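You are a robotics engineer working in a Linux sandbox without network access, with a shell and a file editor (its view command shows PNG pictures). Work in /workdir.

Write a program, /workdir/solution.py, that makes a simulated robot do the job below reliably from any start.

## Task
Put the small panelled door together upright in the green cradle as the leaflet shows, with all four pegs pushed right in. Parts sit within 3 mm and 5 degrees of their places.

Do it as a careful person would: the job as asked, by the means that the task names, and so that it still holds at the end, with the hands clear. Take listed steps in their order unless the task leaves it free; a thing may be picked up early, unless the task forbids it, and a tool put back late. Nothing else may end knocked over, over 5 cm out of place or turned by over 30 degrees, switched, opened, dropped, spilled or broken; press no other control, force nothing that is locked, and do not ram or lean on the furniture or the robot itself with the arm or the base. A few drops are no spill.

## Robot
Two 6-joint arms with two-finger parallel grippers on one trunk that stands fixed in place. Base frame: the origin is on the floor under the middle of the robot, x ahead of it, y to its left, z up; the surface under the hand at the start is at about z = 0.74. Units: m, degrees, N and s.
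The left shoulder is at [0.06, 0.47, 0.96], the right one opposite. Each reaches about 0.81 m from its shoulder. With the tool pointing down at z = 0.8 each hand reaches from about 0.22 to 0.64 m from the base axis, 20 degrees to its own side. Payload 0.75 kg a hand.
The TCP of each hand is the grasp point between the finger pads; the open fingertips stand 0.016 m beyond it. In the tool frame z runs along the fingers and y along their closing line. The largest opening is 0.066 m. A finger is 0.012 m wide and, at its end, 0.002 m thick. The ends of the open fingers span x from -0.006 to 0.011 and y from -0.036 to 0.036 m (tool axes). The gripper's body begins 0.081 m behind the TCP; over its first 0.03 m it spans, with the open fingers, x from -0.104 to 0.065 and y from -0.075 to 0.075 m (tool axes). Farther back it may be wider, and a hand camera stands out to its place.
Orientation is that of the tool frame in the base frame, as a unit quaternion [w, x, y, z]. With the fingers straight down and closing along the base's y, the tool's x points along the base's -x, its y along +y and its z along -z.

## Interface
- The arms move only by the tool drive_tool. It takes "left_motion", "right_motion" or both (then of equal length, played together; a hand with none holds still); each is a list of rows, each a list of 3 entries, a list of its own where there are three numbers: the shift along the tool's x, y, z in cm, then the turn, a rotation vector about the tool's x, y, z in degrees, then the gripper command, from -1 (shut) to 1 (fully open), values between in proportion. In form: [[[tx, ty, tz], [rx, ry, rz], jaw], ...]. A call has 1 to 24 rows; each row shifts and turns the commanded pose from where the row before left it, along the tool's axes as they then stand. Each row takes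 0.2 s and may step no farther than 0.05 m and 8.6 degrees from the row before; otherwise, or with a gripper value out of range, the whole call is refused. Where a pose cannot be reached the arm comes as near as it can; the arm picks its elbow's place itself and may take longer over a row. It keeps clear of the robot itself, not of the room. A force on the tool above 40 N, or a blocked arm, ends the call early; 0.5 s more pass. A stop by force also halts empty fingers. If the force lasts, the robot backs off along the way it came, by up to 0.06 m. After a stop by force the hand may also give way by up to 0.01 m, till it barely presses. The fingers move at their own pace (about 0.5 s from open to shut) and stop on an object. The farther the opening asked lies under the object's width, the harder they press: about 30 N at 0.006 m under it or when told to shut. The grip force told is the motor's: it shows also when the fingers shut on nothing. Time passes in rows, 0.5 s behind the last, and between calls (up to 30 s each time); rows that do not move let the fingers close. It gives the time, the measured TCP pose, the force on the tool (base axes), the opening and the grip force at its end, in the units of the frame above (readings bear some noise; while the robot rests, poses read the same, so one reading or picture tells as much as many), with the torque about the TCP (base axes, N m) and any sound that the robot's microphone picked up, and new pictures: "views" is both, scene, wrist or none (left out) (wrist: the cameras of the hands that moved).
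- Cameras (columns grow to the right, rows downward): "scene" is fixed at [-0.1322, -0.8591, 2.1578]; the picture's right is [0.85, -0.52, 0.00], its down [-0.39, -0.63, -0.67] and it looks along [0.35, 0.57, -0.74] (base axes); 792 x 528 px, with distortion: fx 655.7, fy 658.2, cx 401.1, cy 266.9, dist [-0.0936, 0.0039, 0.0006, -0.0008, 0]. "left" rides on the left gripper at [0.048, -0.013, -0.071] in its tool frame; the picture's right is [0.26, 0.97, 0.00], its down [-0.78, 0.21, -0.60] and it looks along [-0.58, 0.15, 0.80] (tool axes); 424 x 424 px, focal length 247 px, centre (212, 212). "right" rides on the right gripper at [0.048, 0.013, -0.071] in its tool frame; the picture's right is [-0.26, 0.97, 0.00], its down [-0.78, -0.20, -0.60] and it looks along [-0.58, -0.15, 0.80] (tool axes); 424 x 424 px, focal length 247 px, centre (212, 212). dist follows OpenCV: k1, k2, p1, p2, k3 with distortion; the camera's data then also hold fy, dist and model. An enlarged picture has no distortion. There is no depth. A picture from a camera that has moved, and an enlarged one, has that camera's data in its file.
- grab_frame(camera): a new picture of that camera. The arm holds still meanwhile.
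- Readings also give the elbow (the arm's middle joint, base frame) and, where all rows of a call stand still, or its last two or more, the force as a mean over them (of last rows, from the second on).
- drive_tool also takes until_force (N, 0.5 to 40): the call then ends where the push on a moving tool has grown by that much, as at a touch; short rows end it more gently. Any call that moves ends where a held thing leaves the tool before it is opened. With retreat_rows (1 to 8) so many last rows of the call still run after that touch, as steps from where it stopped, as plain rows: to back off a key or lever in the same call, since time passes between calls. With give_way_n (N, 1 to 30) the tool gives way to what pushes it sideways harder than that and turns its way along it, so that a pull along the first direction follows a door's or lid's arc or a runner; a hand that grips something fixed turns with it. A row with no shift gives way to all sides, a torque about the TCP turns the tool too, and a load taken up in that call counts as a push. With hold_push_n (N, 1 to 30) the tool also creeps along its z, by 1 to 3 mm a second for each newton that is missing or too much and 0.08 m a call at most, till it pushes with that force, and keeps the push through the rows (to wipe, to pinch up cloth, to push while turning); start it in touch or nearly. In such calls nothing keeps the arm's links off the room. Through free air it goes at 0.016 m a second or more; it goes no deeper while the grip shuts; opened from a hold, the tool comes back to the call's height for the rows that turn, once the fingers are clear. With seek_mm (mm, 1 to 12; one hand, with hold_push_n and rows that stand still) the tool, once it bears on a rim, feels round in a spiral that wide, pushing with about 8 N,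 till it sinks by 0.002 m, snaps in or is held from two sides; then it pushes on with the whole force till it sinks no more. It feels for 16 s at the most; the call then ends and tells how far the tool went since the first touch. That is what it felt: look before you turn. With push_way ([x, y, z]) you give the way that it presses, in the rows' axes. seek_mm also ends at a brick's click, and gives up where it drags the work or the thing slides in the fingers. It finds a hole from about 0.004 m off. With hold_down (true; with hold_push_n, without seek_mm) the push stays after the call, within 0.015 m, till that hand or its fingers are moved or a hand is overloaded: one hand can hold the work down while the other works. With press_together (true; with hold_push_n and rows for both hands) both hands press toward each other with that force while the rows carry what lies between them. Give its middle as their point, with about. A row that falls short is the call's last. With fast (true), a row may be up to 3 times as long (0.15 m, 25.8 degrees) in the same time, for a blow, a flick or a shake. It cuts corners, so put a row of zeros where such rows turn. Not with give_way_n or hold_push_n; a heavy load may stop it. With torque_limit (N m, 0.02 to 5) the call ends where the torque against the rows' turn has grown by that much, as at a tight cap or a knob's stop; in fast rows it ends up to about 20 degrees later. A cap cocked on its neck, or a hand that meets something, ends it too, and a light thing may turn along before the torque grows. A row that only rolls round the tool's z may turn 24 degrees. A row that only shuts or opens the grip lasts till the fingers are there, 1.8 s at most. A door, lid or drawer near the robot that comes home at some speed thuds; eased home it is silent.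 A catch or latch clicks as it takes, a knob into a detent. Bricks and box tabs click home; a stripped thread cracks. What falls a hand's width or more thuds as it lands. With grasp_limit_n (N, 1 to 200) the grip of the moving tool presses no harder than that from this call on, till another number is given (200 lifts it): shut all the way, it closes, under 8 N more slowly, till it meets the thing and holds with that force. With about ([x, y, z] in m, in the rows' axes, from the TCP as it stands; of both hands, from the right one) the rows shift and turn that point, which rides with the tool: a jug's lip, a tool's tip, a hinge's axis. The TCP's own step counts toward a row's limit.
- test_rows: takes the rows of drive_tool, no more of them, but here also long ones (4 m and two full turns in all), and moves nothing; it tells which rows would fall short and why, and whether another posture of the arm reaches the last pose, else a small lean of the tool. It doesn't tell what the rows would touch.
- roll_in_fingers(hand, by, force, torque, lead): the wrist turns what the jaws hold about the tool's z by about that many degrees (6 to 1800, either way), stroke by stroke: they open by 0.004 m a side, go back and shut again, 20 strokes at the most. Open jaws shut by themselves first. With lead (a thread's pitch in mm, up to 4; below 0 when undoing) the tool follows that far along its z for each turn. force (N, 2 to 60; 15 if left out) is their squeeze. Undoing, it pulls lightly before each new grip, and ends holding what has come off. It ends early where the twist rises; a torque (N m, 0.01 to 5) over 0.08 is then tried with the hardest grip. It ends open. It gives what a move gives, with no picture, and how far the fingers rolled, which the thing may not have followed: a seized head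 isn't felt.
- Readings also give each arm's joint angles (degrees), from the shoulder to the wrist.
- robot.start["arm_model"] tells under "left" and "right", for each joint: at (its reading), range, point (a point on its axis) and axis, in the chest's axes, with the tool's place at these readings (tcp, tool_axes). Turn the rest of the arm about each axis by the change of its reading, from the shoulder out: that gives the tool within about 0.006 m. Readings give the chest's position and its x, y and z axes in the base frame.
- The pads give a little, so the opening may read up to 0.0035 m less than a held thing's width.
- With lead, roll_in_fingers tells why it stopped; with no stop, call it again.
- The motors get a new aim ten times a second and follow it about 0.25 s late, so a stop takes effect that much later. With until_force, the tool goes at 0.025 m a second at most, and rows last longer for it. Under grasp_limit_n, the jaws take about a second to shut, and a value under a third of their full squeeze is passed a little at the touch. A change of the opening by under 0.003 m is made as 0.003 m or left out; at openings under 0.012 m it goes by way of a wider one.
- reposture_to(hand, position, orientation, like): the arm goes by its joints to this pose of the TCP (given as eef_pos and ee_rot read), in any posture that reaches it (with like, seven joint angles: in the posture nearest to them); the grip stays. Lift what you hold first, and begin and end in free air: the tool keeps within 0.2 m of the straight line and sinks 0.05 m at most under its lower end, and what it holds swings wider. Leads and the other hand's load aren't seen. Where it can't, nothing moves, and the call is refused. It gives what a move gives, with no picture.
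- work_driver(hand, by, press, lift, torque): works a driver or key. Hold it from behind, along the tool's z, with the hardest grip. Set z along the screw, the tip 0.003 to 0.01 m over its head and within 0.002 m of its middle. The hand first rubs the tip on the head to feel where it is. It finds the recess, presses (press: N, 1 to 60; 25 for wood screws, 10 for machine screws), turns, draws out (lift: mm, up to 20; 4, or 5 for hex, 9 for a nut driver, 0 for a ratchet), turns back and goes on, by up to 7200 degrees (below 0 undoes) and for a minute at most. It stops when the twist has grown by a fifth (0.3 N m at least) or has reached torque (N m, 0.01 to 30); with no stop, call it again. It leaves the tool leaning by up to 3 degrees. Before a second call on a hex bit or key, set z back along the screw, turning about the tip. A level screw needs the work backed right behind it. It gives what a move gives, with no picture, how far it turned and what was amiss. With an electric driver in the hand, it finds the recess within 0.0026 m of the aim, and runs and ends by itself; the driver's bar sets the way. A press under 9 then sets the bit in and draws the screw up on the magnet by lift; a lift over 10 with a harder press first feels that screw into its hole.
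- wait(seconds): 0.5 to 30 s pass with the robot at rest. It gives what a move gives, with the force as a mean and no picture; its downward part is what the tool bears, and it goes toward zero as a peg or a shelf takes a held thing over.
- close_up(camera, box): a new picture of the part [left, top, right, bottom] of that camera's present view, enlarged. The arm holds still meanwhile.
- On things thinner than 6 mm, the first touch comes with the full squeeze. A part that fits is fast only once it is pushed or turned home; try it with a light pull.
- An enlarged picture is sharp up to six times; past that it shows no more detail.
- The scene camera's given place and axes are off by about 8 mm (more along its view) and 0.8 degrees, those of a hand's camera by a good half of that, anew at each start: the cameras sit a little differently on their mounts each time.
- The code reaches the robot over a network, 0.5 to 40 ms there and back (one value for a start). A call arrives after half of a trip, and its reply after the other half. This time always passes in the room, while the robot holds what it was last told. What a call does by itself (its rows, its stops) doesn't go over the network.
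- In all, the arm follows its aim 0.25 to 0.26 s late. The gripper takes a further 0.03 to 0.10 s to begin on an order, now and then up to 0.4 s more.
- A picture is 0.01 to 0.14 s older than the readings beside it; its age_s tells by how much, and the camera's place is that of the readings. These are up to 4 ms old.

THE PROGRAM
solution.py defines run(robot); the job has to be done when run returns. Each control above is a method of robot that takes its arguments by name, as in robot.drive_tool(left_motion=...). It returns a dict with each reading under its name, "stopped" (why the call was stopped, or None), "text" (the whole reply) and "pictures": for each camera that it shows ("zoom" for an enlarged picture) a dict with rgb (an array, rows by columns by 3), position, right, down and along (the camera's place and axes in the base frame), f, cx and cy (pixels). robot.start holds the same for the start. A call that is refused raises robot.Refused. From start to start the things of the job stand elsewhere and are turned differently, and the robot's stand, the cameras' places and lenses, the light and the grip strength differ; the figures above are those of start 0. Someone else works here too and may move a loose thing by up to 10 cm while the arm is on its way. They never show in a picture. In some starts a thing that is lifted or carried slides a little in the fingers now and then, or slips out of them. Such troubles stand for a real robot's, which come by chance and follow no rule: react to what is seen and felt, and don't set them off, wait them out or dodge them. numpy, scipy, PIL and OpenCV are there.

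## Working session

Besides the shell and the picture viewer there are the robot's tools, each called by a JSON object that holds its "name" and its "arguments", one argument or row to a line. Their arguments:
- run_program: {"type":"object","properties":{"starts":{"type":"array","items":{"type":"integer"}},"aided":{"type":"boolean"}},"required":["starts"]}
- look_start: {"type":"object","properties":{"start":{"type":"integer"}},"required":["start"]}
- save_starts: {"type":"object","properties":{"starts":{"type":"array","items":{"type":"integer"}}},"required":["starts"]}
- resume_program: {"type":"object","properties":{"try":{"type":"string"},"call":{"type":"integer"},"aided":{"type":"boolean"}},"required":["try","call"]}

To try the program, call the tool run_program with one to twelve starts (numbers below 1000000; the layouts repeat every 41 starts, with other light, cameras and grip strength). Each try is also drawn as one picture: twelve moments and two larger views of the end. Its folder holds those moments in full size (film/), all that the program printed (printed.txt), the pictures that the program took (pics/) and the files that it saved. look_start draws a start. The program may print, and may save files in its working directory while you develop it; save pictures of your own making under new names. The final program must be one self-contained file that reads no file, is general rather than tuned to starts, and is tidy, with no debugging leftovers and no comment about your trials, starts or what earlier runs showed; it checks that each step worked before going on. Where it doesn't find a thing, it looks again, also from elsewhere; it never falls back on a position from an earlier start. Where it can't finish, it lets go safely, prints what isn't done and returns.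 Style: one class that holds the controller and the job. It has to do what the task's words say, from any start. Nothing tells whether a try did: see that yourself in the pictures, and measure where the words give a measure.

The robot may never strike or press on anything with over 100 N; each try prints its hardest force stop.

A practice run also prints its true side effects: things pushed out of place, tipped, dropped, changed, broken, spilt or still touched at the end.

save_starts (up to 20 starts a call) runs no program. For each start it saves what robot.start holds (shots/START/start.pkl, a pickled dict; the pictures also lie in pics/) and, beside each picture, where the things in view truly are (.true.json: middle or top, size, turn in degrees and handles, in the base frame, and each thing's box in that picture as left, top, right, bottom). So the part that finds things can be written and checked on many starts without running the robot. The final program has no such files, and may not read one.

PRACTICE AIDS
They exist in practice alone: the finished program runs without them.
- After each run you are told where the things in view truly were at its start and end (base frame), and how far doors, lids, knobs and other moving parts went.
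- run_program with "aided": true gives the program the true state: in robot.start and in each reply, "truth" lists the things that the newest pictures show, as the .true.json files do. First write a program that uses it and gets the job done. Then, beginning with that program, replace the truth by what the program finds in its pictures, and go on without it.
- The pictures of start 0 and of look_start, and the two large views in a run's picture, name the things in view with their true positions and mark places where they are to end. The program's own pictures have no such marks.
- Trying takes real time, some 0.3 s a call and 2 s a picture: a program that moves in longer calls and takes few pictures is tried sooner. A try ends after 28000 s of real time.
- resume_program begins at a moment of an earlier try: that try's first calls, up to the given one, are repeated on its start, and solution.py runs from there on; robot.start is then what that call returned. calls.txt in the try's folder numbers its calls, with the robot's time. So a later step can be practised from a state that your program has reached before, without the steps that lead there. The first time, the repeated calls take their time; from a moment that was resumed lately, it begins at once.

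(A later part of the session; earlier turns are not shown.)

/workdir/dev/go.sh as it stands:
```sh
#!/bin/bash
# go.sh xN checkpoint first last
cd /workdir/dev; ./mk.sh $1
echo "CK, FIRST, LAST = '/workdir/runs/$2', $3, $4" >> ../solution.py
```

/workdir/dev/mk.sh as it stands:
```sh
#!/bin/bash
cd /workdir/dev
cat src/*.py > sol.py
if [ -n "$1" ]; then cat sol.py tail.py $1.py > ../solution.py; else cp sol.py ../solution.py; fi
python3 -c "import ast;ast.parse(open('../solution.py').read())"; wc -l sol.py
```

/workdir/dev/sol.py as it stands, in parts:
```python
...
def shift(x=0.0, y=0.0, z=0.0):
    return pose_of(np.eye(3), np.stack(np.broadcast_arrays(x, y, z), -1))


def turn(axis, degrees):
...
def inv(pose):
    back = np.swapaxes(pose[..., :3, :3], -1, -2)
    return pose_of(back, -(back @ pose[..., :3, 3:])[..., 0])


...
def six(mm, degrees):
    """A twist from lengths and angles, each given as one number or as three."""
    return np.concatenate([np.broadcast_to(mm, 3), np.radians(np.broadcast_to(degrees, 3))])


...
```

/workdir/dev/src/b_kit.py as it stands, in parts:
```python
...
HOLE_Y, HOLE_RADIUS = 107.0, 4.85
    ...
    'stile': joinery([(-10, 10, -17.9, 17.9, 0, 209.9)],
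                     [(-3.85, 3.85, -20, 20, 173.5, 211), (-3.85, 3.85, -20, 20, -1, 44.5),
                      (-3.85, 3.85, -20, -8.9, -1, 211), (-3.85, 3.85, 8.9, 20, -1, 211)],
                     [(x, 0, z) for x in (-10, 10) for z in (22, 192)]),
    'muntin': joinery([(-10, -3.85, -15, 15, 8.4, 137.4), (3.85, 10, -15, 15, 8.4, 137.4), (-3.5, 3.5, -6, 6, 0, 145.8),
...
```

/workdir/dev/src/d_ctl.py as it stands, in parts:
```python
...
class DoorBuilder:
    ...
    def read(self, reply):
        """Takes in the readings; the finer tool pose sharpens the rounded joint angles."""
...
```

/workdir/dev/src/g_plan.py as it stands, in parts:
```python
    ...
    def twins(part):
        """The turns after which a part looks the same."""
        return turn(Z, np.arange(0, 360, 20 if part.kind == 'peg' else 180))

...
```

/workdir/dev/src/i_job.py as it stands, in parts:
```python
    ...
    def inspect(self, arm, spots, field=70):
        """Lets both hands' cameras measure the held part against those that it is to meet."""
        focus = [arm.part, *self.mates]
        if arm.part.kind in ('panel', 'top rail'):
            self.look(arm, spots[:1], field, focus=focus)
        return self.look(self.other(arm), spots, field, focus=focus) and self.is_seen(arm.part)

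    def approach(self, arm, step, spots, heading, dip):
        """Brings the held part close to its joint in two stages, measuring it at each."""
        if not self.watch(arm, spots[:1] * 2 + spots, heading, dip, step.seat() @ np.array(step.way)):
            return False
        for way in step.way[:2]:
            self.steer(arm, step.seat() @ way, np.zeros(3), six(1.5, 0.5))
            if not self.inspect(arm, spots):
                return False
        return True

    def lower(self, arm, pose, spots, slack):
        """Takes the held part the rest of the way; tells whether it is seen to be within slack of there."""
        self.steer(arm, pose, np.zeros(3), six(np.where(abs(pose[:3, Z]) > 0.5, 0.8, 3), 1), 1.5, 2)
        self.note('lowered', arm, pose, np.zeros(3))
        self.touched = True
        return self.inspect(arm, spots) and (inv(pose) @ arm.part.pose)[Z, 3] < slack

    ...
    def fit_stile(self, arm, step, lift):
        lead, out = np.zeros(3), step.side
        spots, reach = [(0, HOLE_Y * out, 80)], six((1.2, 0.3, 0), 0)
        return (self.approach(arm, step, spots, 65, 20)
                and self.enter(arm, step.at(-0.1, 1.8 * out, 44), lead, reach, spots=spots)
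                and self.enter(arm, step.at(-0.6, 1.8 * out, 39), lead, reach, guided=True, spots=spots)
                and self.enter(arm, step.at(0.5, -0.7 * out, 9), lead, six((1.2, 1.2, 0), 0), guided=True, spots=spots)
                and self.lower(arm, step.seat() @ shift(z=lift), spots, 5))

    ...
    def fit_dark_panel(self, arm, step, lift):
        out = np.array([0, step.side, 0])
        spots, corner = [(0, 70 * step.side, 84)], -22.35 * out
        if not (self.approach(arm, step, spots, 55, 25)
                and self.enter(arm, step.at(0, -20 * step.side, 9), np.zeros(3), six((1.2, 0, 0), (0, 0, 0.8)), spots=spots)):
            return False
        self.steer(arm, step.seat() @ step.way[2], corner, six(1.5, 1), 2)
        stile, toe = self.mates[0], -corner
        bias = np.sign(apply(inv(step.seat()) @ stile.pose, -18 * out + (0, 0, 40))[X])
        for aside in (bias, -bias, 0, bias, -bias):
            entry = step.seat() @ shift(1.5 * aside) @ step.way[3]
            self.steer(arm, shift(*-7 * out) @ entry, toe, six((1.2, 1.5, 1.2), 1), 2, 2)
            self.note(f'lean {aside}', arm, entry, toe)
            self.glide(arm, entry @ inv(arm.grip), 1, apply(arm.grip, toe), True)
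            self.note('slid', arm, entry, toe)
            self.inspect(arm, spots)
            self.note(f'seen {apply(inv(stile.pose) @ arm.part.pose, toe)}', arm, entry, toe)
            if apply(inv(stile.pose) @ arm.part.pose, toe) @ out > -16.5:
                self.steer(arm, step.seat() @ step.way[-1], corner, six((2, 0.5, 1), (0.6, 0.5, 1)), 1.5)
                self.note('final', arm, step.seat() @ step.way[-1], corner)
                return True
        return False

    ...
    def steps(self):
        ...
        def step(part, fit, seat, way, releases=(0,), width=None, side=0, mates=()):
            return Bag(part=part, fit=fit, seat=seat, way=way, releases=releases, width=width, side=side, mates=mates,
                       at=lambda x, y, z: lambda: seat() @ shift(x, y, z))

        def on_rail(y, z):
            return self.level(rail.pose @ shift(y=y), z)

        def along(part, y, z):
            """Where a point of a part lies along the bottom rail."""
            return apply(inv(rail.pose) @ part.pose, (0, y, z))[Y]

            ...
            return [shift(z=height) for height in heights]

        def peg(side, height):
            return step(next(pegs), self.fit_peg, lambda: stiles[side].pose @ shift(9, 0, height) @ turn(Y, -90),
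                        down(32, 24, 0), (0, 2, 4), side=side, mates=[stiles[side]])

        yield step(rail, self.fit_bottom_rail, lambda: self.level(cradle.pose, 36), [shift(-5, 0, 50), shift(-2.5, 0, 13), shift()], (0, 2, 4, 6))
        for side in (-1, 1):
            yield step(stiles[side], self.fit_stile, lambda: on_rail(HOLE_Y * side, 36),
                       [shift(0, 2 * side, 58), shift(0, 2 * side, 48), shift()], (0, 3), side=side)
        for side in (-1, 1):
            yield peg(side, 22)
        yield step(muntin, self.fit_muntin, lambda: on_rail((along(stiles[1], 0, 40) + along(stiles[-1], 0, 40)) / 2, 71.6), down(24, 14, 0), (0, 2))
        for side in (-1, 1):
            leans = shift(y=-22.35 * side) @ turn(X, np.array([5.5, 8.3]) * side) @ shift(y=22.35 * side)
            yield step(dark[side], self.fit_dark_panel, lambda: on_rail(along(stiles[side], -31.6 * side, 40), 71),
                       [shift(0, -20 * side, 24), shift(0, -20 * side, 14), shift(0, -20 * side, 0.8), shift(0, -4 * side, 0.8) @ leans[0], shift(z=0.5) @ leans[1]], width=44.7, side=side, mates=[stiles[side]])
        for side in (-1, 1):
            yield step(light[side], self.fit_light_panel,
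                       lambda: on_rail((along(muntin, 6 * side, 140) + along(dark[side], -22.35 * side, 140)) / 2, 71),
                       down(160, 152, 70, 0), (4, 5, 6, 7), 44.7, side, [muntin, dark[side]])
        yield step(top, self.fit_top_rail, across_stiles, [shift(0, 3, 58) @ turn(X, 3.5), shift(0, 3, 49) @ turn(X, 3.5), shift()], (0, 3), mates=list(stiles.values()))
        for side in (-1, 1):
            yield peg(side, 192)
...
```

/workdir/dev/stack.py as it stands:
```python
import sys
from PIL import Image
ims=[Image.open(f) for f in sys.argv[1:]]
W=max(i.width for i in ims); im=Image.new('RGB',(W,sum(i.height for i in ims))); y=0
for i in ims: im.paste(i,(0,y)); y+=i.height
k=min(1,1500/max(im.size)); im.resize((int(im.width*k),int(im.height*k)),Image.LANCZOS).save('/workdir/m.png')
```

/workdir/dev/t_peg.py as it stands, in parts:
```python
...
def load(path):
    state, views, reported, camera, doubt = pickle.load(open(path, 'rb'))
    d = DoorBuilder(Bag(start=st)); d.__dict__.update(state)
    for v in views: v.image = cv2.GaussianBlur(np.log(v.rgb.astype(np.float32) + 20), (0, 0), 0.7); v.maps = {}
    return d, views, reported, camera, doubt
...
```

View /workdir/m.png

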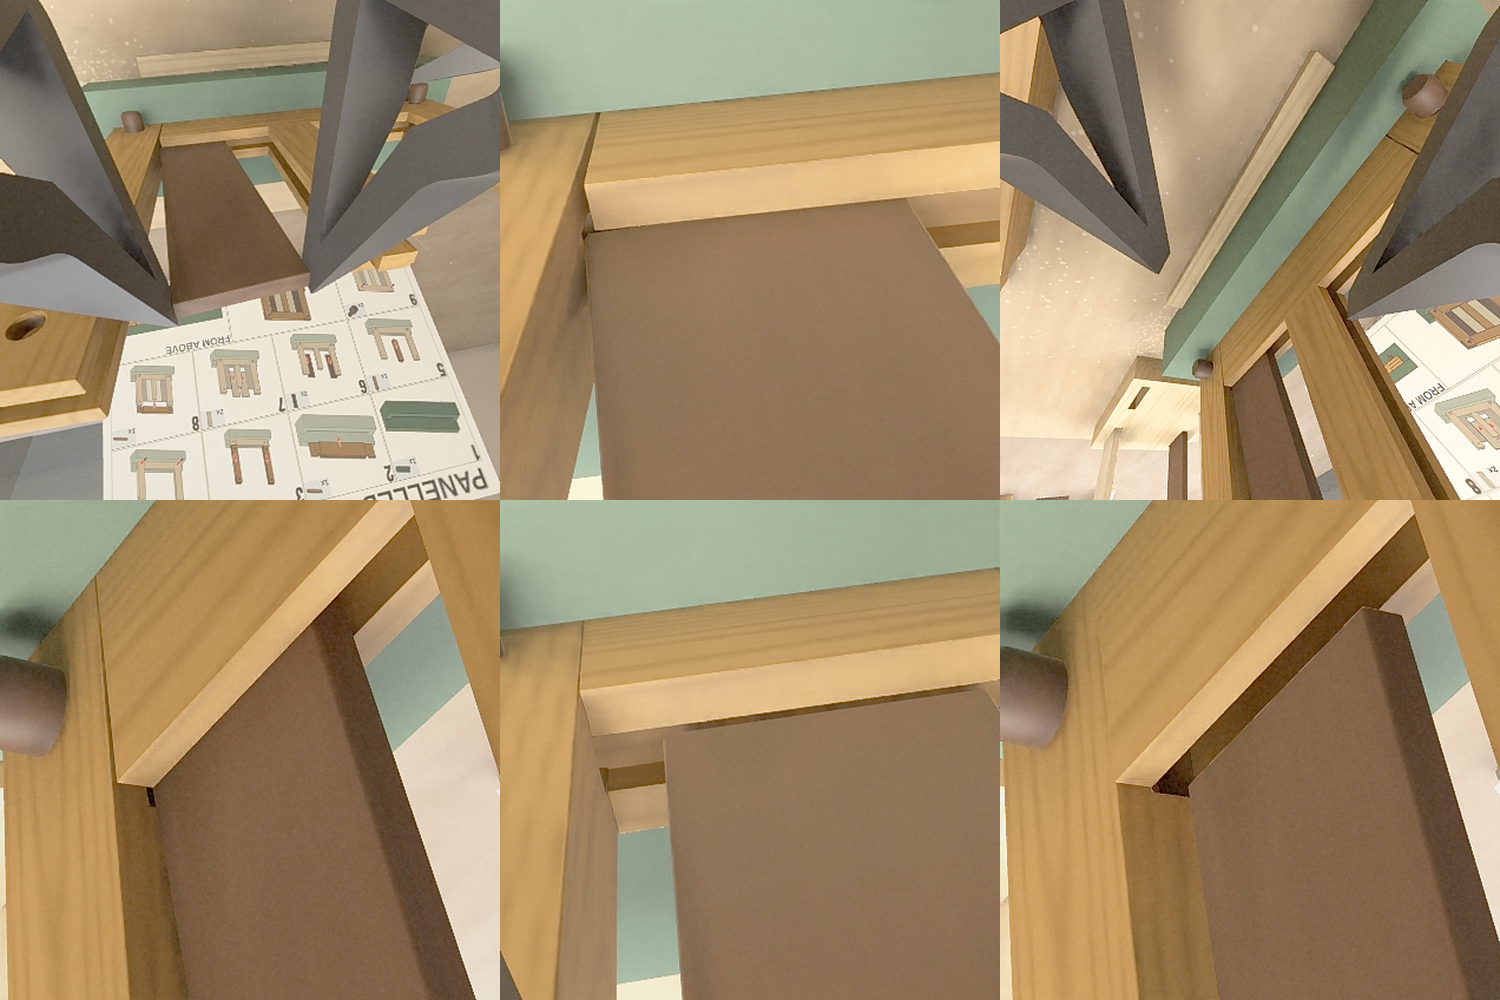

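```bash
cd /workdir; ls runs/015_start0 runs/013_start0 runs/013_start0/pics shots | head -150; grep -n "plan\|take" runs/015_start0/printed.txt | cut -c1-300; cat shots/0/*scene*.true.json 2>/dev/null | head -50
```

```text
runs/013_start0:
L0007.jpg
L0009.jpg
L0011.jpg
L0013.jpg
L0016.jpg
L0020.jpg
L0022.jpg
L0025.jpg
L0027.jpg
L0029.jpg
L0031.jpg
L0034.jpg
L0039.jpg
L0042.jpg
calls.txt
ck_survey.pk
film
film.png
moves.pk
pics
printed.txt
solution.py

runs/013_start0/pics:
000_left.json
000_left.png
000_right.json
000_right.png
000_scene.json
000_scene.png
007_scene.json
007_scene.png
010_left.json
010_left.png
013_left.json
013_left.png
016_left.json
016_left.png
019_left.json
019_left.png
023_left.json
023_left.png
028_left.json
028_left.png
031_left.json
031_left.png
035_right.json
035_right.png
038_right.json
038_right.png
041_right.json
041_right.png
044_right.json
044_right.png
048_right.json
048_right.png
055_right.json
055_right.png
059_right.json
059_right.png

runs/015_start0:
L0046.jpg
L0067.jpg
L0074.jpg
L0083.jpg
L0087.jpg
L0096.jpg
L0114.jpg
L0118.jpg
L0126.jpg
L0130.jpg
L0136.jpg
L0153.jpg
L0156.jpg
L0170.jpg
L0174.jpg
calls.txt
ck_0.pk
ck_1.pk
ck_2.pk
film
film.png
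moves.pk
pics
printed.txt
solution.py

shots:
0
1
10
11
12
13
14
15
16
17
18
19
2
3
4
5
6
7
8
9
1:[44 t=128 r=1] plan bottom rail cost 4.7 lift 6.0 dt=0.8 [('left', np.int64(20), array([ 0.,  0., 39.]), array([ 0.  , -0.38, -0.92]))] None
4:[55 t=153 r=22] take left bottom rail True support 0.8820960698689956 opening 19.2 [0.95 0.   1.99 0.   0.24 0.  ]
17:[88 t=209 r=87] plan stile cost 4.2 lift 0.0 dt=0.9 [('left', np.float64(20.0), array([ 0.,  8., 75.]), array([ 0.  , -0.79, -0.61]))] None
20:[100 t=266 r=151] take left stile True support 0.6616161616161617 opening 19.2 [ 0.55  0.   -0.11  0.   -0.05  0.  ]
35:[131 t=356 r=285] plan stile cost 3.6 lift 0.0 dt=0.7 [('left', np.float64(35.8), array([ 8.,  0., 55.]), array([ 0.87,  0.  , -0.5 ]))] None
38:[143 t=387 r=306] take left stile True support 0.864406779661017 opening 35.2 [-0.49  0.   -0.19 -0.   -0.07 -0.  ]
```

```bash
cd /workdir/runs/013_start0/pics; python3 -c "
from PIL import Image
import numpy as np
fs=['010_left.png','013_left.png','016_left.png','019_left.png','028_left.png','031_left.png']
W=Image.new('RGB',(1500,1000))
for i,f in enumerate(fs):
    a=np.array(Image.open(f).convert('RGB')).astype(float)/255
    a=(a**0.6*255).astype(np.uint8)
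    W.paste(Image.fromarray(a).resize((500,500),Image.LANCZOS),(500*(i%3),500*(i//3)))
W.save('/workdir/m.png')"; ls /workdir/shots/0 /workdir/shots/0/pics; python3 -c "
import json,glob
for s in range(20):
    f=glob.glob(f'/workdir/shots/{s}/pics/*scene.true.json')[0]
    T=json.load(open(f)); T=T if isinstance(T,list) else T.get('things',T)
    print(s,[(t['name'],t['centre'],t['yaw'],t['tilt']) for t in T if 'stile' in t['name']])
"
```

```text
/workdir/shots/0:
pics
start.pkl

/workdir/shots/0/pics:
000_left.json
000_left.png
000_left.true.json
000_right.json
000_right.png
000_right.true.json
000_scene.json
000_scene.png
000_scene.true.json
0 [('oak stile', [0.56, 0.37, 0.864], -90.0, 90), ('oak stile', [0.56, 0.295, 0.864], -90.0, 90)]
1 [('oak stile', [0.56, 0.37, 0.864], -90.0, 90), ('oak stile', [0.56, 0.295, 0.864], -90.0, 90)]
2 [('oak stile', [0.56, 0.37, 0.864], -90.0, 90), ('oak stile', [0.56, 0.295, 0.864], -90.0, 90)]
3 [('oak stile', [0.56, 0.37, 0.864], -90.0, 90), ('oak stile', [0.56, 0.295, 0.864], -90.0, 90)]
4 [('oak stile', [0.56, 0.47, 0.864], -90.0, 90), ('oak stile', [0.56, 0.395, 0.864], -90.0, 90)]
5 [('oak stile', [0.51, 0.42, 0.864], -90.0, 90), ('oak stile', [0.51, 0.345, 0.864], -90.0, 90)]
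6 [('oak stile', [0.56, 0.37, 0.864], -90.0, 90), ('oak stile', [0.56, 0.295, 0.864], -90.0, 90)]
7 [('oak stile', [0.56, 0.37, 0.864], -90.0, 90), ('oak stile', [0.56, 0.295, 0.864], -90.0, 90)]
8 [('oak stile', [0.56, 0.42, 0.864], -90.0, 90), ('oak stile', [0.56, 0.345, 0.864], -90.0, 90)]
9 [('oak stile', [0.56, 0.37, 0.864], -90.0, 90), ('oak stile', [0.56, 0.295, 0.864], -90.0, 90)]
10 [('oak stile', [0.61, 0.42, 0.864], -90.0, 90), ('oak stile', [0.61, 0.345, 0.864], -90.0, 90)]
11 [('oak stile', [0.61, 0.42, 0.864], -90.0, 90), ('oak stile', [0.61, 0.345, 0.864], -90.0, 90)]
12 [('oak stile', [0.56, 0.37, 0.864], -90.0, 90), ('oak stile', [0.56, 0.295, 0.864], -90.0, 90)]
13 [('oak stile', [0.56, 0.37, 0.864], -90.0, 90), ('oak stile', [0.56, 0.295, 0.864], -90.0, 90)]
14 [('oak stile', [0.51, 0.37, 0.864], -90.0, 90), ('oak stile', [0.51, 0.295, 0.864], -90.0, 90)]
15 [('oak stile', [0.51, 0.37, 0.864], -90.0, 90), ('oak stile', [0.51, 0.295, 0.864], -90.0, 90)]
16 [('oak stile', [0.56, 0.37, 0.864], -90.0, 90), ('oak stile', [0.56, 0.295, 0.864], -90.0, 90)]
17 [('oak stile', [0.61, 0.42, 0.864], -90.0, 90), ('oak stile', [0.61, 0.345, 0.864], -90.0, 90)]
18 [('oak stile', [0.56, 0.37, 0.864], -90.0, 90), ('oak stile', [0.56, 0.295, 0.864], -90.0, 90)]
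19 [('oak stile', [0.56, 0.37, 0.864], -90.0, 90), ('oak stile', [0.56, 0.295, 0.864], -90.0, 90)]
```

View /workdir/m.png

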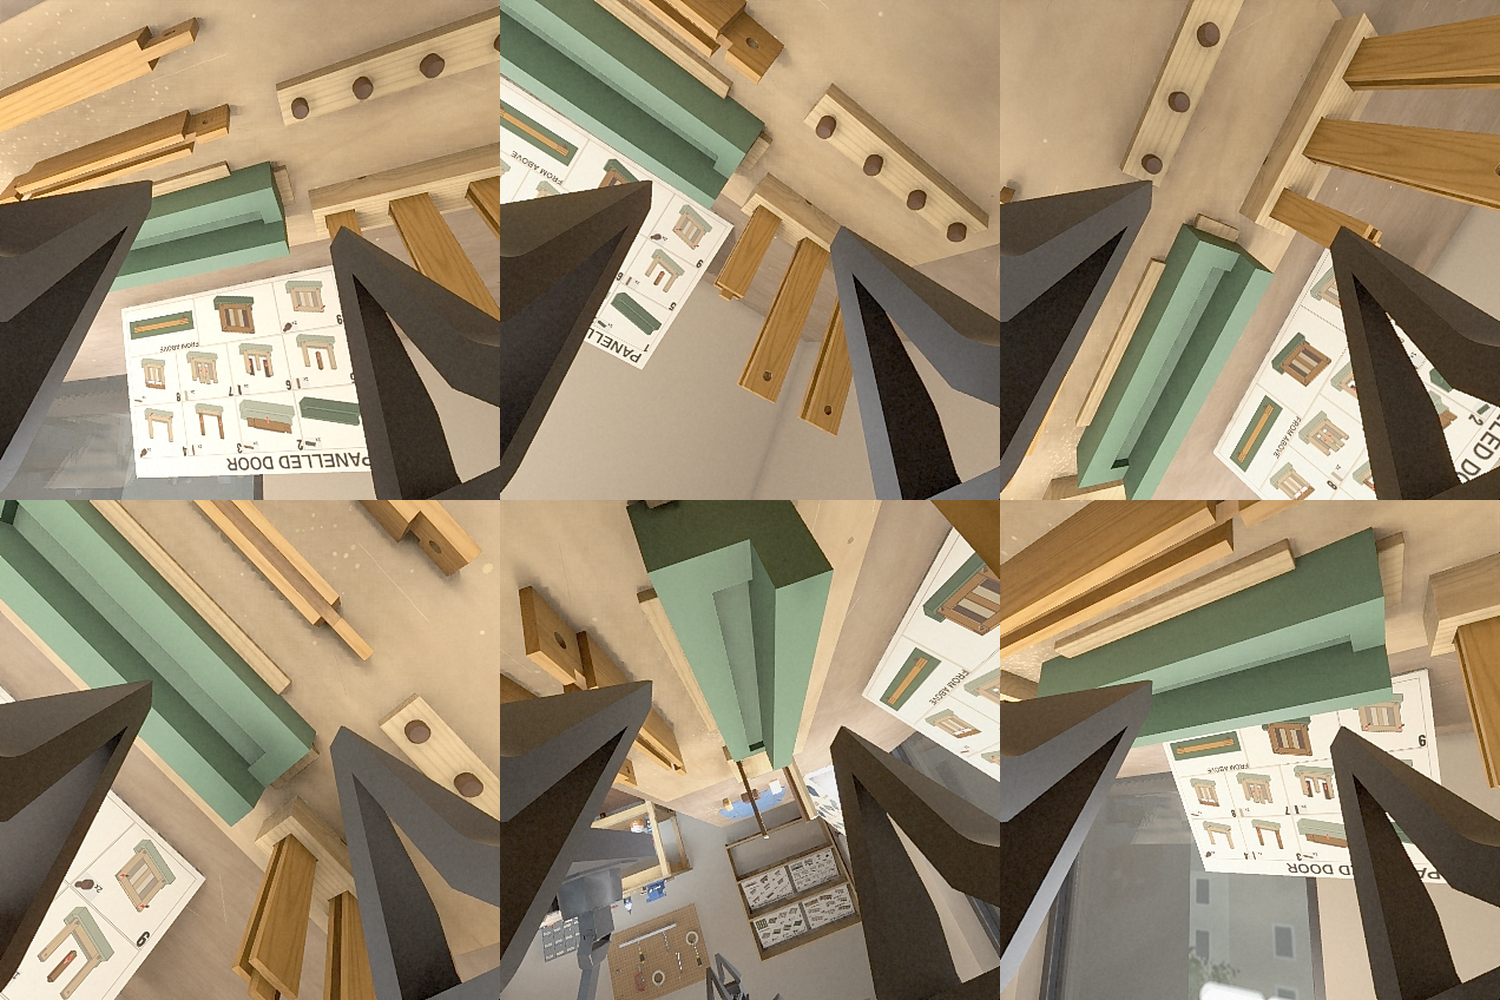

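```bash
cd /workdir/runs/013_start0/pics; python3 -c "
from PIL import Image
import numpy as np
fs=[('013_left.png',(170,170,330,380)),('016_left.png',(220,0,424,230)),('019_left.png',(180,270,340,424))]
W=Image.new('RGB',(1500,1400))
for i,(f,b) in enumerate(fs):
    a=np.array(Image.open(f).convert('RGB').crop(b)).astype(float)/255
    a=(a**0.7*255).astype(np.uint8)
    W.paste(Image.fromarray(a).rotate(180).resize((700,700),Image.LANCZOS),(750*(i%2),700*(i//2)))
W.paste(Image.open('/workdir/runs/015_start0/L0096.jpg').resize((700,700)),(750,700))
W.save('/workdir/m.png')"
```

```text
(no output)
```

View /workdir/m.png

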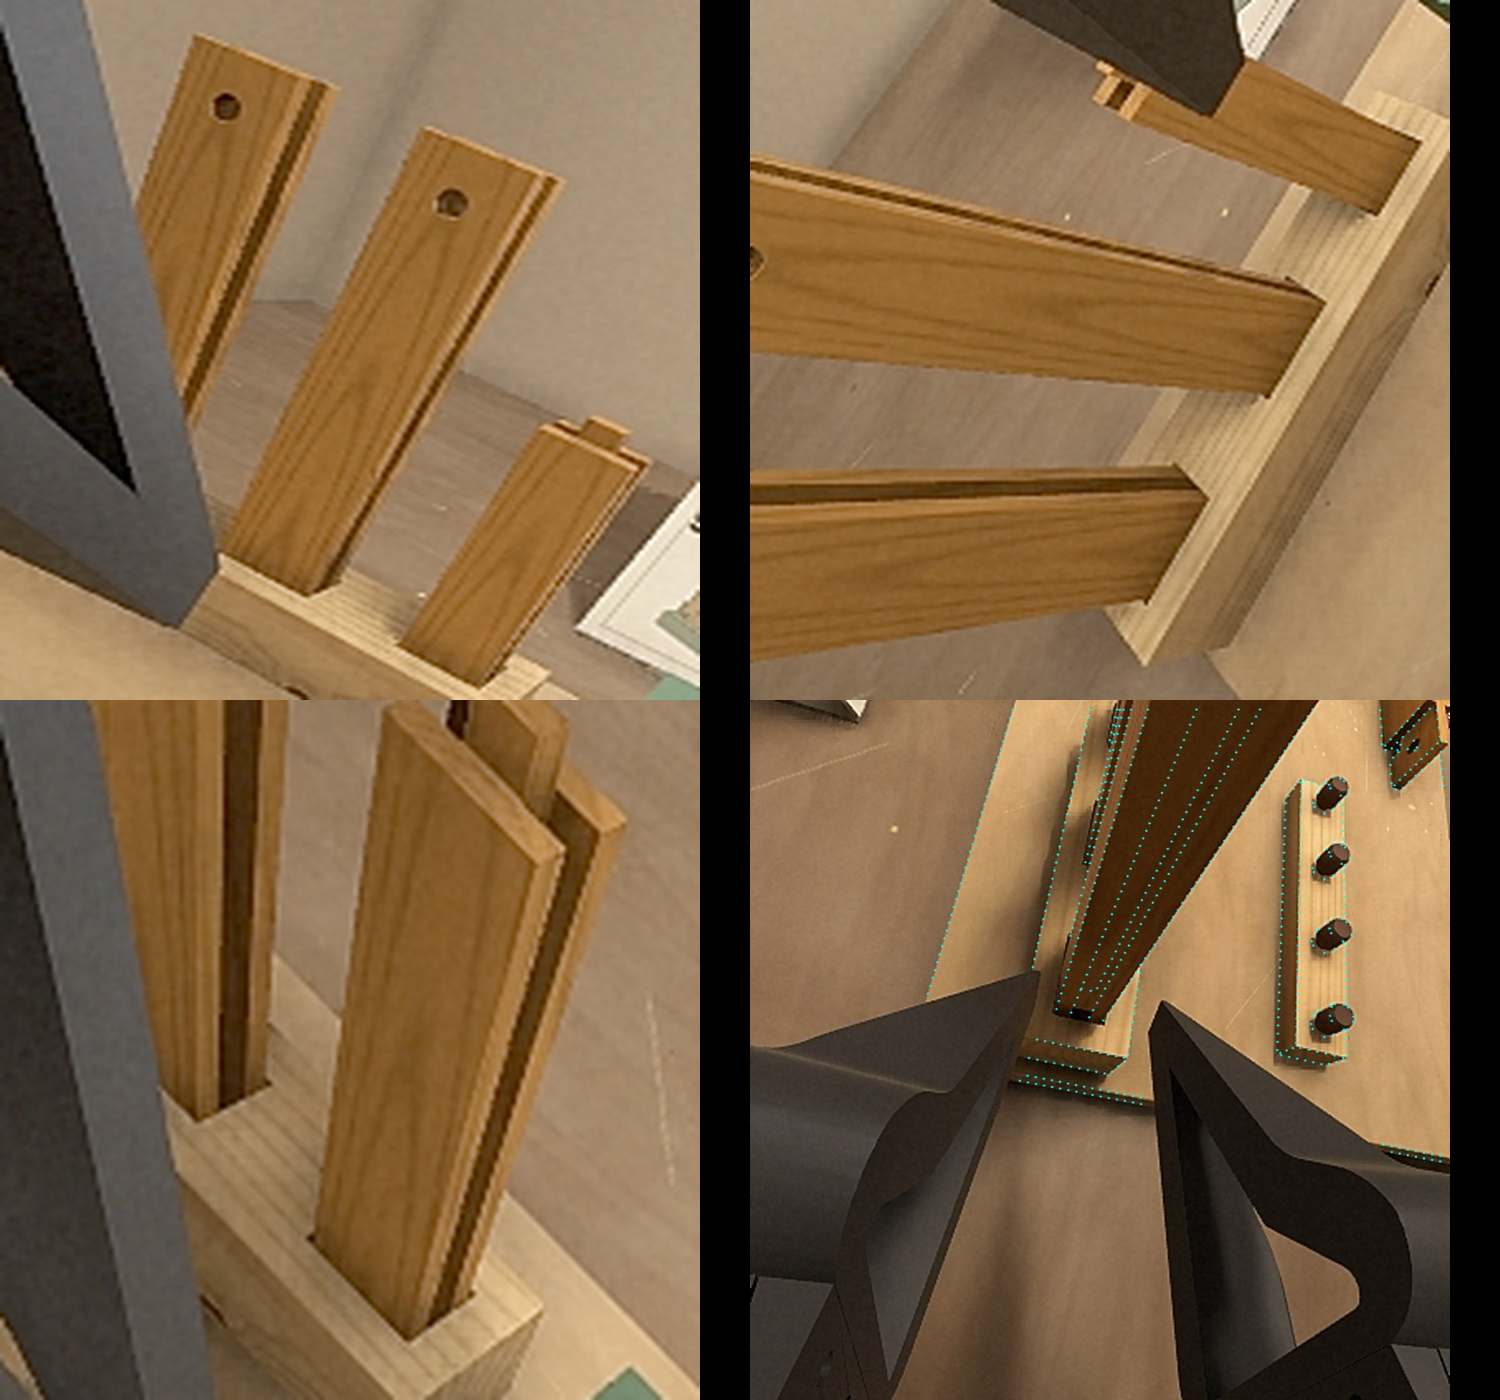

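```bash
cd /workdir/dev; python3 - <<'E'
import re
def sub(f,a,b):
    s=open(f).read(); assert s.count(a)==1,(f,a,s.count(a)); open(f,'w').write(s.replace(a,b))
sub('src/b_kit.py',"""                     [(-3.85, 3.85, -20, 20, 173.5, 211), (-3.85, 3.85, -20, 20, -1, 44.5),
                      (-3.85, 3.85, -20, -8.9, -1, 211), (-3.85, 3.85, 8.9, 20, -1, 211)],
""","""                     [(-3.85, 3.85, -20, 20, 173.5, 211), (-3.85, 3.85, -20, 20, -1, 44.5), (-3.85, 3.85, -20, -8.9, -1, 211)],
""")
sub('src/g_plan.py',"np.arange(0, 360, 20 if part.kind == 'peg' else 180)","np.arange(0, 360, {'peg': 20, 'stile': 360}.get(part.kind, 180))")
sub('src/i_job.py',"""        lead, out = np.zeros(3), step.side
        spots, reach = [(0, HOLE_Y * out, 80)], six((1.2, 0.3, 0), 0)""","""        lead, side = np.zeros(3), step.side
        spots, reach = [(0, HOLE_Y * side, 80)], six((1.2, 0.3, 0), 0)""")
sub('src/i_job.py',"step.at(-0.1, 1.8 * out, 44)","step.at(-0.1 * side, 1.8, 44)")
sub('src/i_job.py',"step.at(-0.6, 1.8 * out, 39)","step.at(-0.6 * side, 1.8, 39)")
sub('src/i_job.py',"step.at(0.5, -0.7 * out, 9)","step.at(0.5 * side, -0.7, 9)")
sub('src/i_job.py',"""lambda: on_rail(HOLE_Y * side, 36),
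                       [shift(0, 2 * side, 58), shift(0, 2 * side, 48), shift()]""","""lambda: on_rail(HOLE_Y * side, 36) @ turn(Z, 90 - 90 * side),
                       [shift(0, 2, 58), shift(0, 2, 48), shift()]""")
sub('src/i_job.py',"lambda: stiles[side].pose @ shift(9, 0, height) @ turn(Y, -90),","lambda: stiles[side].pose @ turn(Z, 90 - 90 * side) @ shift(9, 0, height) @ turn(Y, -90),")
sub('src/i_job.py',"along(stiles[side], -31.6 * side, 40)","along(stiles[side], -31.6, 40)")
sub('src/i_job.py',"stile.pose, -18 * out + (0, 0, 40))[X])","stile.pose, (0, -18, 40))[X])")
sub('src/i_job.py',"toe) @ out > -16.5","toe)[Y] > -16.5")
sub('src/i_job.py',"for aside in (bias, -bias, 0, bias, -bias):","for aside in (bias / 2, -bias / 2, bias, -bias):")
E
./go.sh x5 015_start0/ck_0.pk 1 12
```

```text
1458 sol.py
```

{"name": "resume_program", "arguments": {
  "try": "015_start0",
  "call": 88,
  "aided": true
}}

```text
start 0: the program ran to its end; ended at 612 s after 181 calls; force stops 0; side effects: pd peg2 is still touched; picture: runs/021_start0/film.png
truly, at the start (base frame, m): wide bottom rail middle [0.42, 0.02, 0.781], turned -90.0 degrees; narrow top rail middle [0.355, 0.02, 0.777], turned -90.0 degrees; oak stile middle [0.56, 0.37, 0.864], turned -90.0 degrees; oak stile middle [0.56, 0.295, 0.864], turned -90.0 degrees; oak muntin middle [0.56, 0.225, 0.832], turned -90.0 degrees; walnut panel middle [0.49, -0.205, 0.833], turned -90.0 degrees; maple panel middle [0.49, -0.295, 0.833], turned -90.0 degrees; maple panel middle [0.57, -0.205, 0.833], turned -90.0 degrees; walnut panel middle [0.57, -0.295, 0.833], turned -90.0 degrees; walnut peg middle [0.43, 0.355, 0.775], turned -90.0 degrees; walnut peg middle [0.43, 0.305, 0.775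], turned -90.0 degrees; walnut peg middle [0.43, 0.255, 0.775], turned -90.0 degrees; walnut peg middle [0.43, 0.205, 0.775], turned -90.0 degrees; door cradle middle [0.52, 0.02, 0.797], turned -90.0 degrees; panelled door kit board middle [0.47, 0.02, 0.767], turned -90.0 degrees
truly, at the end (base frame, m): wide bottom rail middle [0.521, 0.019, 0.817], turned -90.0 degrees; narrow top rail middle [0.355, 0.02, 0.777], turned -90.0 degrees; oak stile middle [0.521, -0.088, 0.9], turned 90.0 degrees; oak stile middle [0.521, 0.127, 0.9], turned -90.0 degrees; oak muntin middle [0.56, 0.225, 0.832], turned -90.0 degrees; walnut panel middle [0.49, -0.205, 0.833], turned -90.0 degrees; maple panel middle [0.49, -0.295, 0.833], turned -90.0 degrees; maple panel middle [0.57, -0.205, 0.833], turned -90.0 degrees; walnut panel middle [0.57, -0.295, 0.833], turned -90.0 degrees; walnut peg middle [0.43, 0.355, 0.775], turned -90.0 degrees; walnut peg middle [0.43, 0.305, 0.775], turned -90.0 degrees; walnut peg middle [0.515, 0.126, 0.817], turned -86.0 degrees; walnut peg middle [0.514, -0.087, 0.817], turned 89.0 degrees; door cradle middle [0.521, 0.02, 0.797], turned -90.0 degrees; panelled door kit board middle [0.47, 0.02, 0.767], turned -90.0 degrees; panelled door leaflet middle [0.817, 0.009, 0.873], turned -88.0 degrees
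=327]     press [ 2.52 -0.47  0.49 -0.09  0.03  0.05] F [-4.8  6.8  3.1] w 12.5
[229 t=535 r=337]     lowered [-1.1  -0.82  1.32 -0.37 -0.18  0.03] F [ 1.2 -1.9 -1.4] w 12.5
[231 t=535 r=340] look right True q=0.82 n=2 dt=2.3 cam [ 0.28 -0.04  0.06  0.02 -0.    0.01] weak {} 
        focus 0.85 [ 0.03  0.05 -0.03  0.01  0.01 -0.09] sd [0.24 0.3  0.17 0.23 0.21 0.67]
[235 t=541 r=347] look left True q=0.92 n=1 dt=1.6 cam [-0.18 -0.14 -0.04 -0.09 -0.03 -0.02] weak {'panel9': 0.53} 
        focus 0.73 [-0.37 -1.75 -0.19 -0.04 -2.55 -3.08] sd [0.3  0.35 0.22 0.36 0.36 0.  ]
[237 t=541 r=349] look right True q=0.86 n=2 dt=2.3 cam [-0.01  0.    0.07  0.04  0.01  0.04] weak {} 
        focus 0.73 [-0.36  0.59  0.55 -0.04 -0.46  0.36] sd [0.13 0.18 0.08 0.25 0.25 0.  ]
[237 t=541 r=349] STEP 3 True peg true [  -6. -107.   58.] yaw 89.0 tilt 93 est-true [-0.55 -1.11 -0.55] rot [ -2.93 -92.54  -2.06]
[238 t=544 r=351] CHECKPOINT 3
[238 t=544 r=360] plan peg cost 3.5 lift 0.0 dt=9.7 [('left', np.int64(14), array([ 1.,  3., 25.]), array([ 0.11,  0.6 , -0.79]))] None
[242 t=562 r=372] look left True q=0.90 n=2 dt=1.1 cam [ 0.12 -0.02 -0.26  0.03 -0.02 -0.06] weak {} 
        focus 0.68 [-0.01  0.02 -0.01  0.04 -0.    0.  ] sd [0.16 0.18 0.08 0.37 0.35 0.5 ]
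[247 t=573 r=379] take left peg True support 0.6785714285714286 opening 12.7 [ 0.58  0.   -0.23  0.    0.09 -0.  ]
[255 t=593 r=396] look right True q=0.91 n=1 dt=1.2 cam [ 0.18  0.5  -0.07 -0.07  0.07 -0.01] weak {} 
        focus 0.97 [ 0.37  0.72  1.37  0.21 -0.86  0.79] sd [0.37 0.52 0.19 0.4  0.38 0.68]
[258 t=595 r=400] look right True q=0.89 n=1 dt=1.2 cam [ 0.13  0.44  0.01 -0.06  0.06  0.  ] weak {} 
        focus 0.97 [-0.07  0.07 -0.16 -0.01 -0.1  -0.04] sd [0.33 0.48 0.17 0.33 0.29 0.67]
[260 t=599 r=403]     hover [-1.78  0.46 -0.44 -0.06  0.02  0.15] F [-2.   1.5 -1.1] w 12.5
[261 t=602 r=405]     press [ 3.08 -0.33 -0.01  0.01  0.09 -0.15] F [-4.5  5.4  2.4] w 12.5
[262 t=604 r=408]     press [ 2.58 -1.04  0.08  0.14  0.07 -0.08] F [-3.9  5.   0.9] w 12.5
[265 t=610 r=419]     lowered [-0.74 -0.78  0.04  0.19  0.09  0.07] F [-1.  -0.1  0.2] w 12.5
[267 t=610 r=420] look right True q=0.86 n=1 dt=1.3 cam [-0.18  0.49  0.2  -0.03  0.04 -0.07] weak {} 
        focus None [ 0.02 -0.15 -0.19 -0.   -0.03 -0.02] sd [0.36 0.51 0.25 0.34 0.29 0.68]
[267 t=610 r=420] STEP 4 False peg true [ -5. 106.  58.] yaw -86.0 tilt 89 est-true [-0.43 -0.1  -0.17] rot [ -0.53 -89.72   0.11]
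[268 t=611 r=422] CHECKPOINT fail
```

```bash
cd /workdir; head -48 runs/021_start0/printed.txt | cut -c1-250; cd runs/021_start0; python3 ../../dev/stack.py L0258.jpg L0267.jpg
```

```text
[88 t=209 r=2] plan stile cost 7.8 lift 0.0 dt=1.6 [('left', np.float64(35.8), array([ -8.,   0., 155.]), array([ 0.26,  0.  , -0.97])), ('right', np.float64(35.8), array([-8.,  0., 55.]), array([-0.92,  0.  , -0.38]))] [-154.61  -50.5    84.36    2.
[92 t=218 r=7] look left True q=0.89 n=1 dt=1.0 cam [ 0.13  0.67 -0.36  0.01 -0.    0.02] weak {} 
        focus 0.93 [ 0.07  0.07 -0.01  0.08 -0.1  -0.01] sd [0.11 0.18 0.07 0.07 0.07 0.1 ]
[96 t=228 r=11] take left stile True support 0.926605504587156 opening 35.2 [-0.13 -0.   -0.08 -0.   -0.12  0.  ]
[105 t=258 r=38] look right True q=0.85 n=1 dt=1.3 cam [-0.26  0.32 -0.2   0.01 -0.03  0.  ] weak {} 
        focus 0.89 [ 0.42 -0.87  0.04 -0.39  0.01  0.04] sd [0.59 0.26 0.66 0.14 0.34 0.57]
[114 t=277 r=58] take right stile True support 0.8875 opening 35.2 [-0.75 -0.    0.11 -0.   -0.01  0.  ]
[127 t=315 r=98] look left True q=0.94 n=1 dt=2.7 cam [-0.36  0.03 -0.04 -0.06 -0.01  0.03] weak {} 
        focus 0.9 [-1.57 -0.41  0.41 -0.15  0.37 -0.09] sd [0.16 0.38 0.17 0.3  0.14 0.13]
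[131 t=320 r=104] look left True q=0.93 n=1 dt=1.2 cam [-0.24  0.12 -0.2  -0.04  0.    0.03] weak {} 
        focus 0.88 [-0.03 -0.   -0.25  0.05  0.04 -0.03] sd [0.13 0.29 0.14 0.22 0.1  0.09]
[132 t=322 r=106]     hover [0.28 0.5  1.68 0.28 0.01 0.  ] F [ 0.   0.1 -1.1] w 35.2
[133 t=324 r=109]     press [ 0.52 -0.02 -4.11 -0.05  0.01  0.03] F [-2.9 -3.7  1.8] w 35.2
[134 t=326 r=111]     press [ 0.9   0.24 -1.61 -0.17 -0.07  0.21] F [0.3 0.1 1.5] w 35.2
[135 t=331 r=117]     press [ 1.   -1.73 -2.68 -0.24 -0.41 -0.13] F [-3.6 -5.2  1.9] w 35.2
[137 t=335 r=126]     lowered [ 0.95 -1.12  0.8   0.05  0.08 -0.2 ] F [-0.8 -1.9 -0.9] w 35.2
[139 t=335 r=127] look left True q=0.92 n=1 dt=1.4 cam [-0.02 -0.    0.12 -0.07 -0.05  0.14] weak {} 
        focus 0.93 [ 0.02 -0.07 -0.24  0.02  0.17 -0.02] sd [0.16 0.33 0.21 0.2  0.1  0.09]
[143 t=341 r=134] look right True q=0.94 n=1 dt=1.2 cam [ 0.37 -0.48 -0.09  0.03  0.04 -0.01] weak {} 
        focus 0.89 [ 0.    0.2  -0.01  0.   -0.14 -0.3 ] sd [0.19 0.17 0.07 0.09 0.19 0.37]
[145 t=341 r=135] look left True q=0.95 n=1 dt=1.4 cam [-0.04  0.38  0.04  0.01  0.02  0.06] weak {} 
        focus 0.92 [-0.1   0.03 -0.02 -0.    0.12  0.37] sd [0.12 0.15 0.06 0.08 0.07 0.11]
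[145 t=341 r=135] STEP 1 True stile true [   0. -106.  141.] yaw 90.0 tilt 90 est-true [ 0.11 -0.42 -0.08] rot [   0.04   -0.   -179.96]
[146 t=343 r=136] CHECKPOINT 1
[146 t=343 r=136] plan stile cost 3.6 lift 0.0 dt=0.3 [('left', np.float64(35.8), array([ 8.,  0., 55.]), array([ 0.87,  0.  , -0.5 ]))] None
[151 t=356 r=146] look left True q=0.90 n=1 dt=0.9 cam [ 0.05  0.26 -0.17  0.01  0.07  0.01] weak {} 
        focus 0.93 [ 0.02  0.06 -0.    0.01  0.    0.  ] sd [0.1  0.13 0.08 0.06 0.06 0.14]
[156 t=368 r=154] take left stile True support 0.9333333333333333 opening 35.2 [-0.62  0.    0.06  0.   -0.1  -0.  ]
[166 t=391 r=181] look right True q=0.92 n=1 dt=1.8 cam [ 0.14  0.07 -0.24 -0.05  0.01 -0.02] weak {} 
        focus 0.84 [ 0.64  0.89  0.03  0.13 -0.47  0.23] sd [0.25 0.49 0.21 0.31 0.18 0.16]
[169 t=394 r=186] look right True q=0.93 n=1 dt=1.5 cam [ 0.02 -0.03 -0.26 -0.05 -0.   -0.02] weak {'peg14': 0.55} 
        focus 0.87 [ 0.33  0.46 -0.08  0.06 -0.02  0.05] sd [0.18 0.35 0.16 0.24 0.14 0.12]
[171 t=398 r=189]     hover [ 0.25  0.25  2.64 -0.07  0.05  0.09] F [-2.9  2.3 -0.8] w 35.2
[172 t=400 r=192]     press [ 0.55  0.12 -1.67 -0.19 -0.08  0.13] F [ 1.1 -0.8  1.5] w 35.2
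[173 t=403 r=194]     press [ 0.68 -0.05 -1.61 -0.24 -0.16 -0.09] F [ 0.8 -0.7  2.2] w 35.2
[174 t=408 r=201]     press [ 0.68  0.48  0.02 -0.09 -0.32  0.09] F [-3.5  3.8  2.4] w 35.2
[175 t=412 r=208]     sweep [ 1.75  0.35 -1.32  0.17 -0.39  0.19] F [-1.5  4.9  1.7] w 35.2
[176 t=417 r=214]     sweep [ 2.13  0.01 -2.35 -0.15 -0.38  0.38] F [-2.   2.1  0.8] w 35.2
[179 t=423 r=223]     lowered [ 1.66  0.45  0.91 -0.26  0.04  0.03] F [ 2.3 -1.1 -1.8] w 35.2
[181 t=423 r=224] look right True q=0.89 n=1 dt=1.3 cam [-0.21  0.31 -0.21  0.06  0.09 -0.14] weak {} 
        focus 0.82 [-0.49  0.35 -0.07  0.16  0.25  0.02] sd [0.17 0.31 0.15 0.19 0.11 0.11]
[185 t=430 r=231] look left True q=0.95 n=1 dt=1.1 cam [ 0.31 -0.19  0.01  0.01  0.03 -0.03] weak {} 
        focus 0.97 [-0.17  0.13 -0.01 -0.09 -0.12 -0.06] sd [0.16 0.15 0.07 0.09 0.15 0.34]
[187 t=430 r=232] look right True q=0.91 n=1 dt=1.3 cam [ 0.11 -0.18 -0.79 -0.02 -0.01 -0.03] weak {} 
        focus 0.83 [-0.06  0.04 -0.01  0.04  0.19 -0.36] sd [0.09 0.11 0.06 0.07 0.06 0.14]
[187 t=430 r=232] STEP 2 True stile true [  0. 107. 141.] yaw -90.0 tilt 90 est-true [ 0.8  -0.28 -0.07] rot [-0.05  0.07 -0.47]
[188 t=431 r=233] CHECKPOINT 2
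[188 t=431 r=245] plan peg cost 4.1 lift 0.0 dt=12.1 [('left', np.int64(14), array([-1., -1., 25.]), array([ 0.47,  0.39, -0.79]))] None
```

View /workdir/m.png

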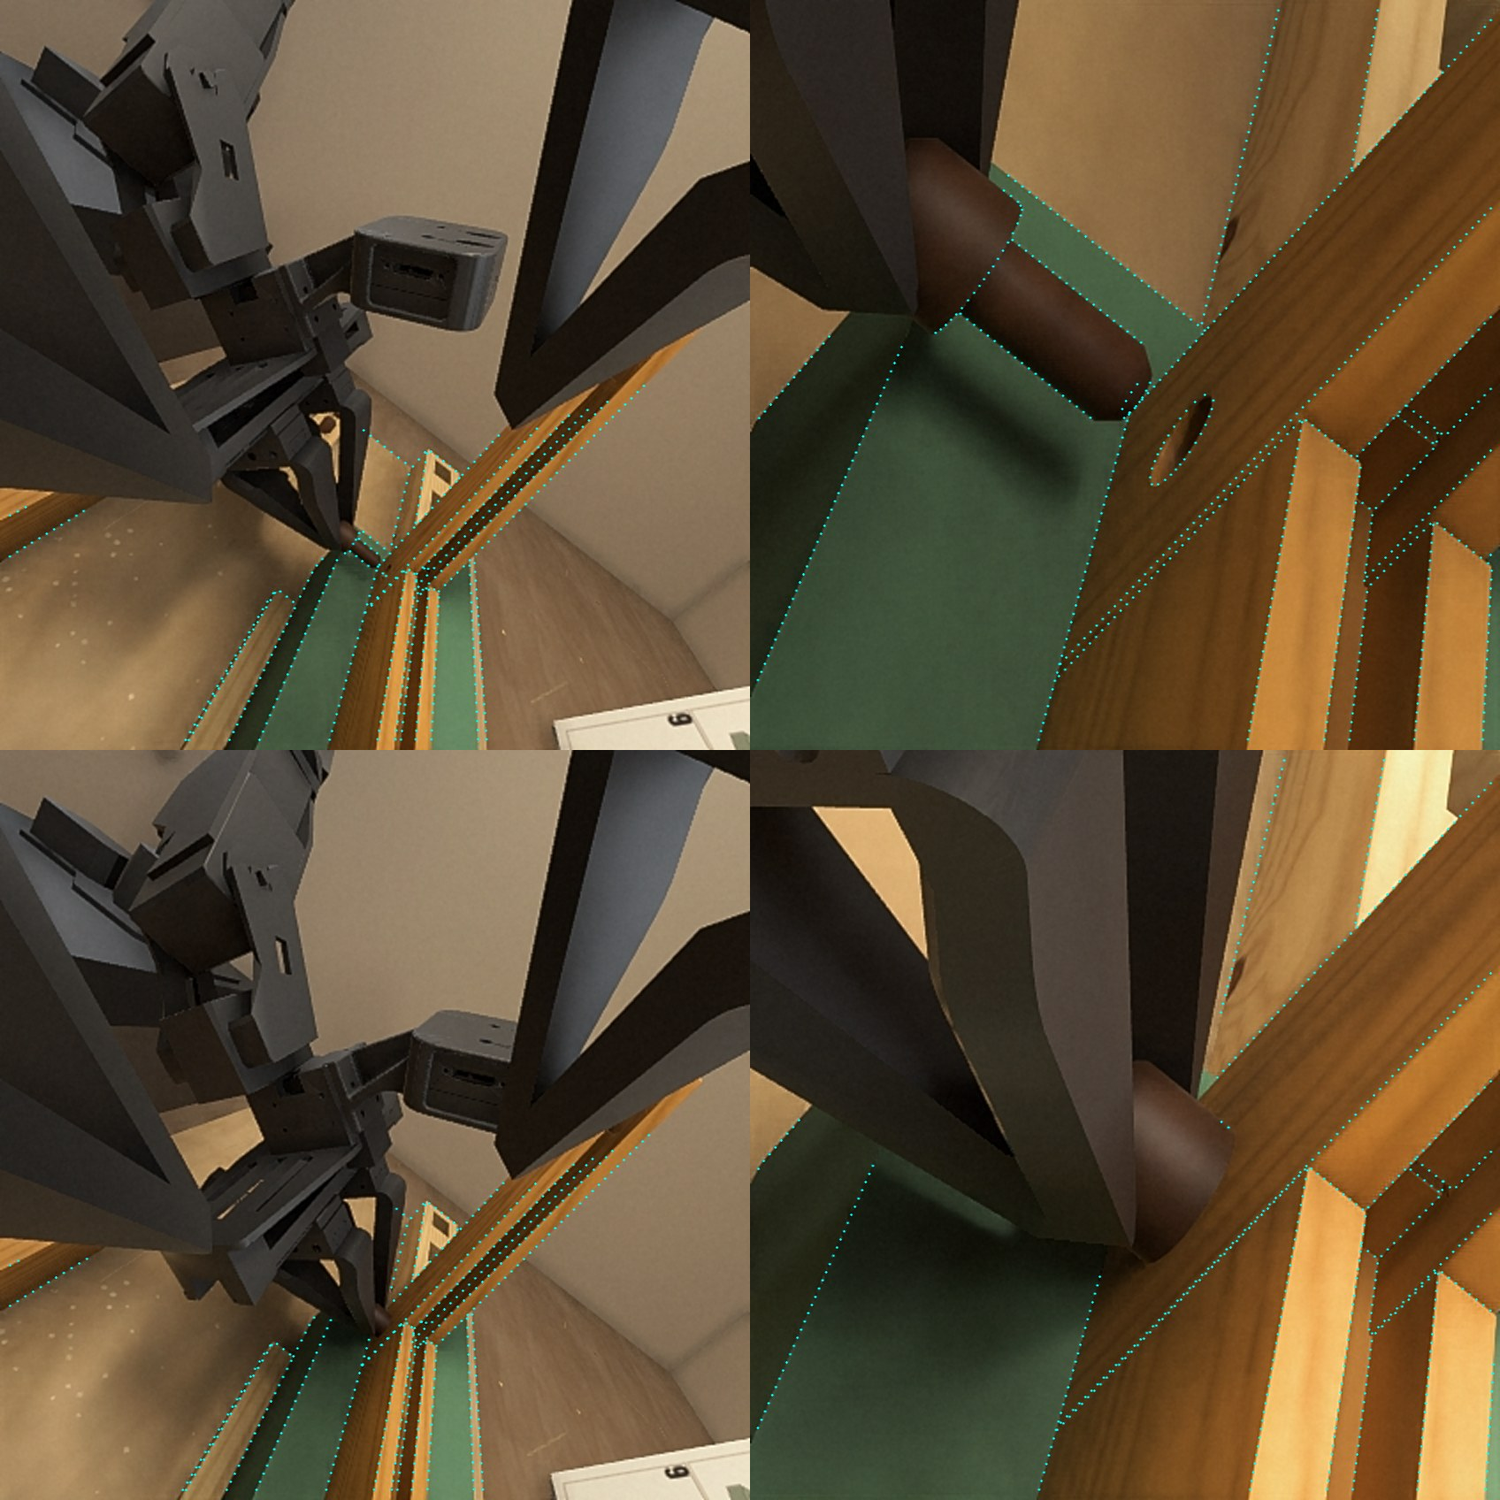

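```bash
cd /workdir/dev; cat > sub.py <<'E'
def sub(f,a,b):
    f='/workdir/dev/src/'+f if not f.startswith('/') else f
    s=open(f).read(); assert s.count(a)==1,(f,a,s.count(a)); open(f,'w').write(s.replace(a,b))
E
python3 - <<'E'
from sub import sub
sub('i_job.py',"        return self.inspect(arm, spots) and (inv(pose) @ arm.part.pose)[Z, 3] < slack","        self.inspect(arm, spots)\n        return (inv(pose) @ arm.part.pose)[Z, 3] < slack")
E
./go.sh x5 021_start0/ck_3.pk 4 12
```

```text
1459 sol.py
```

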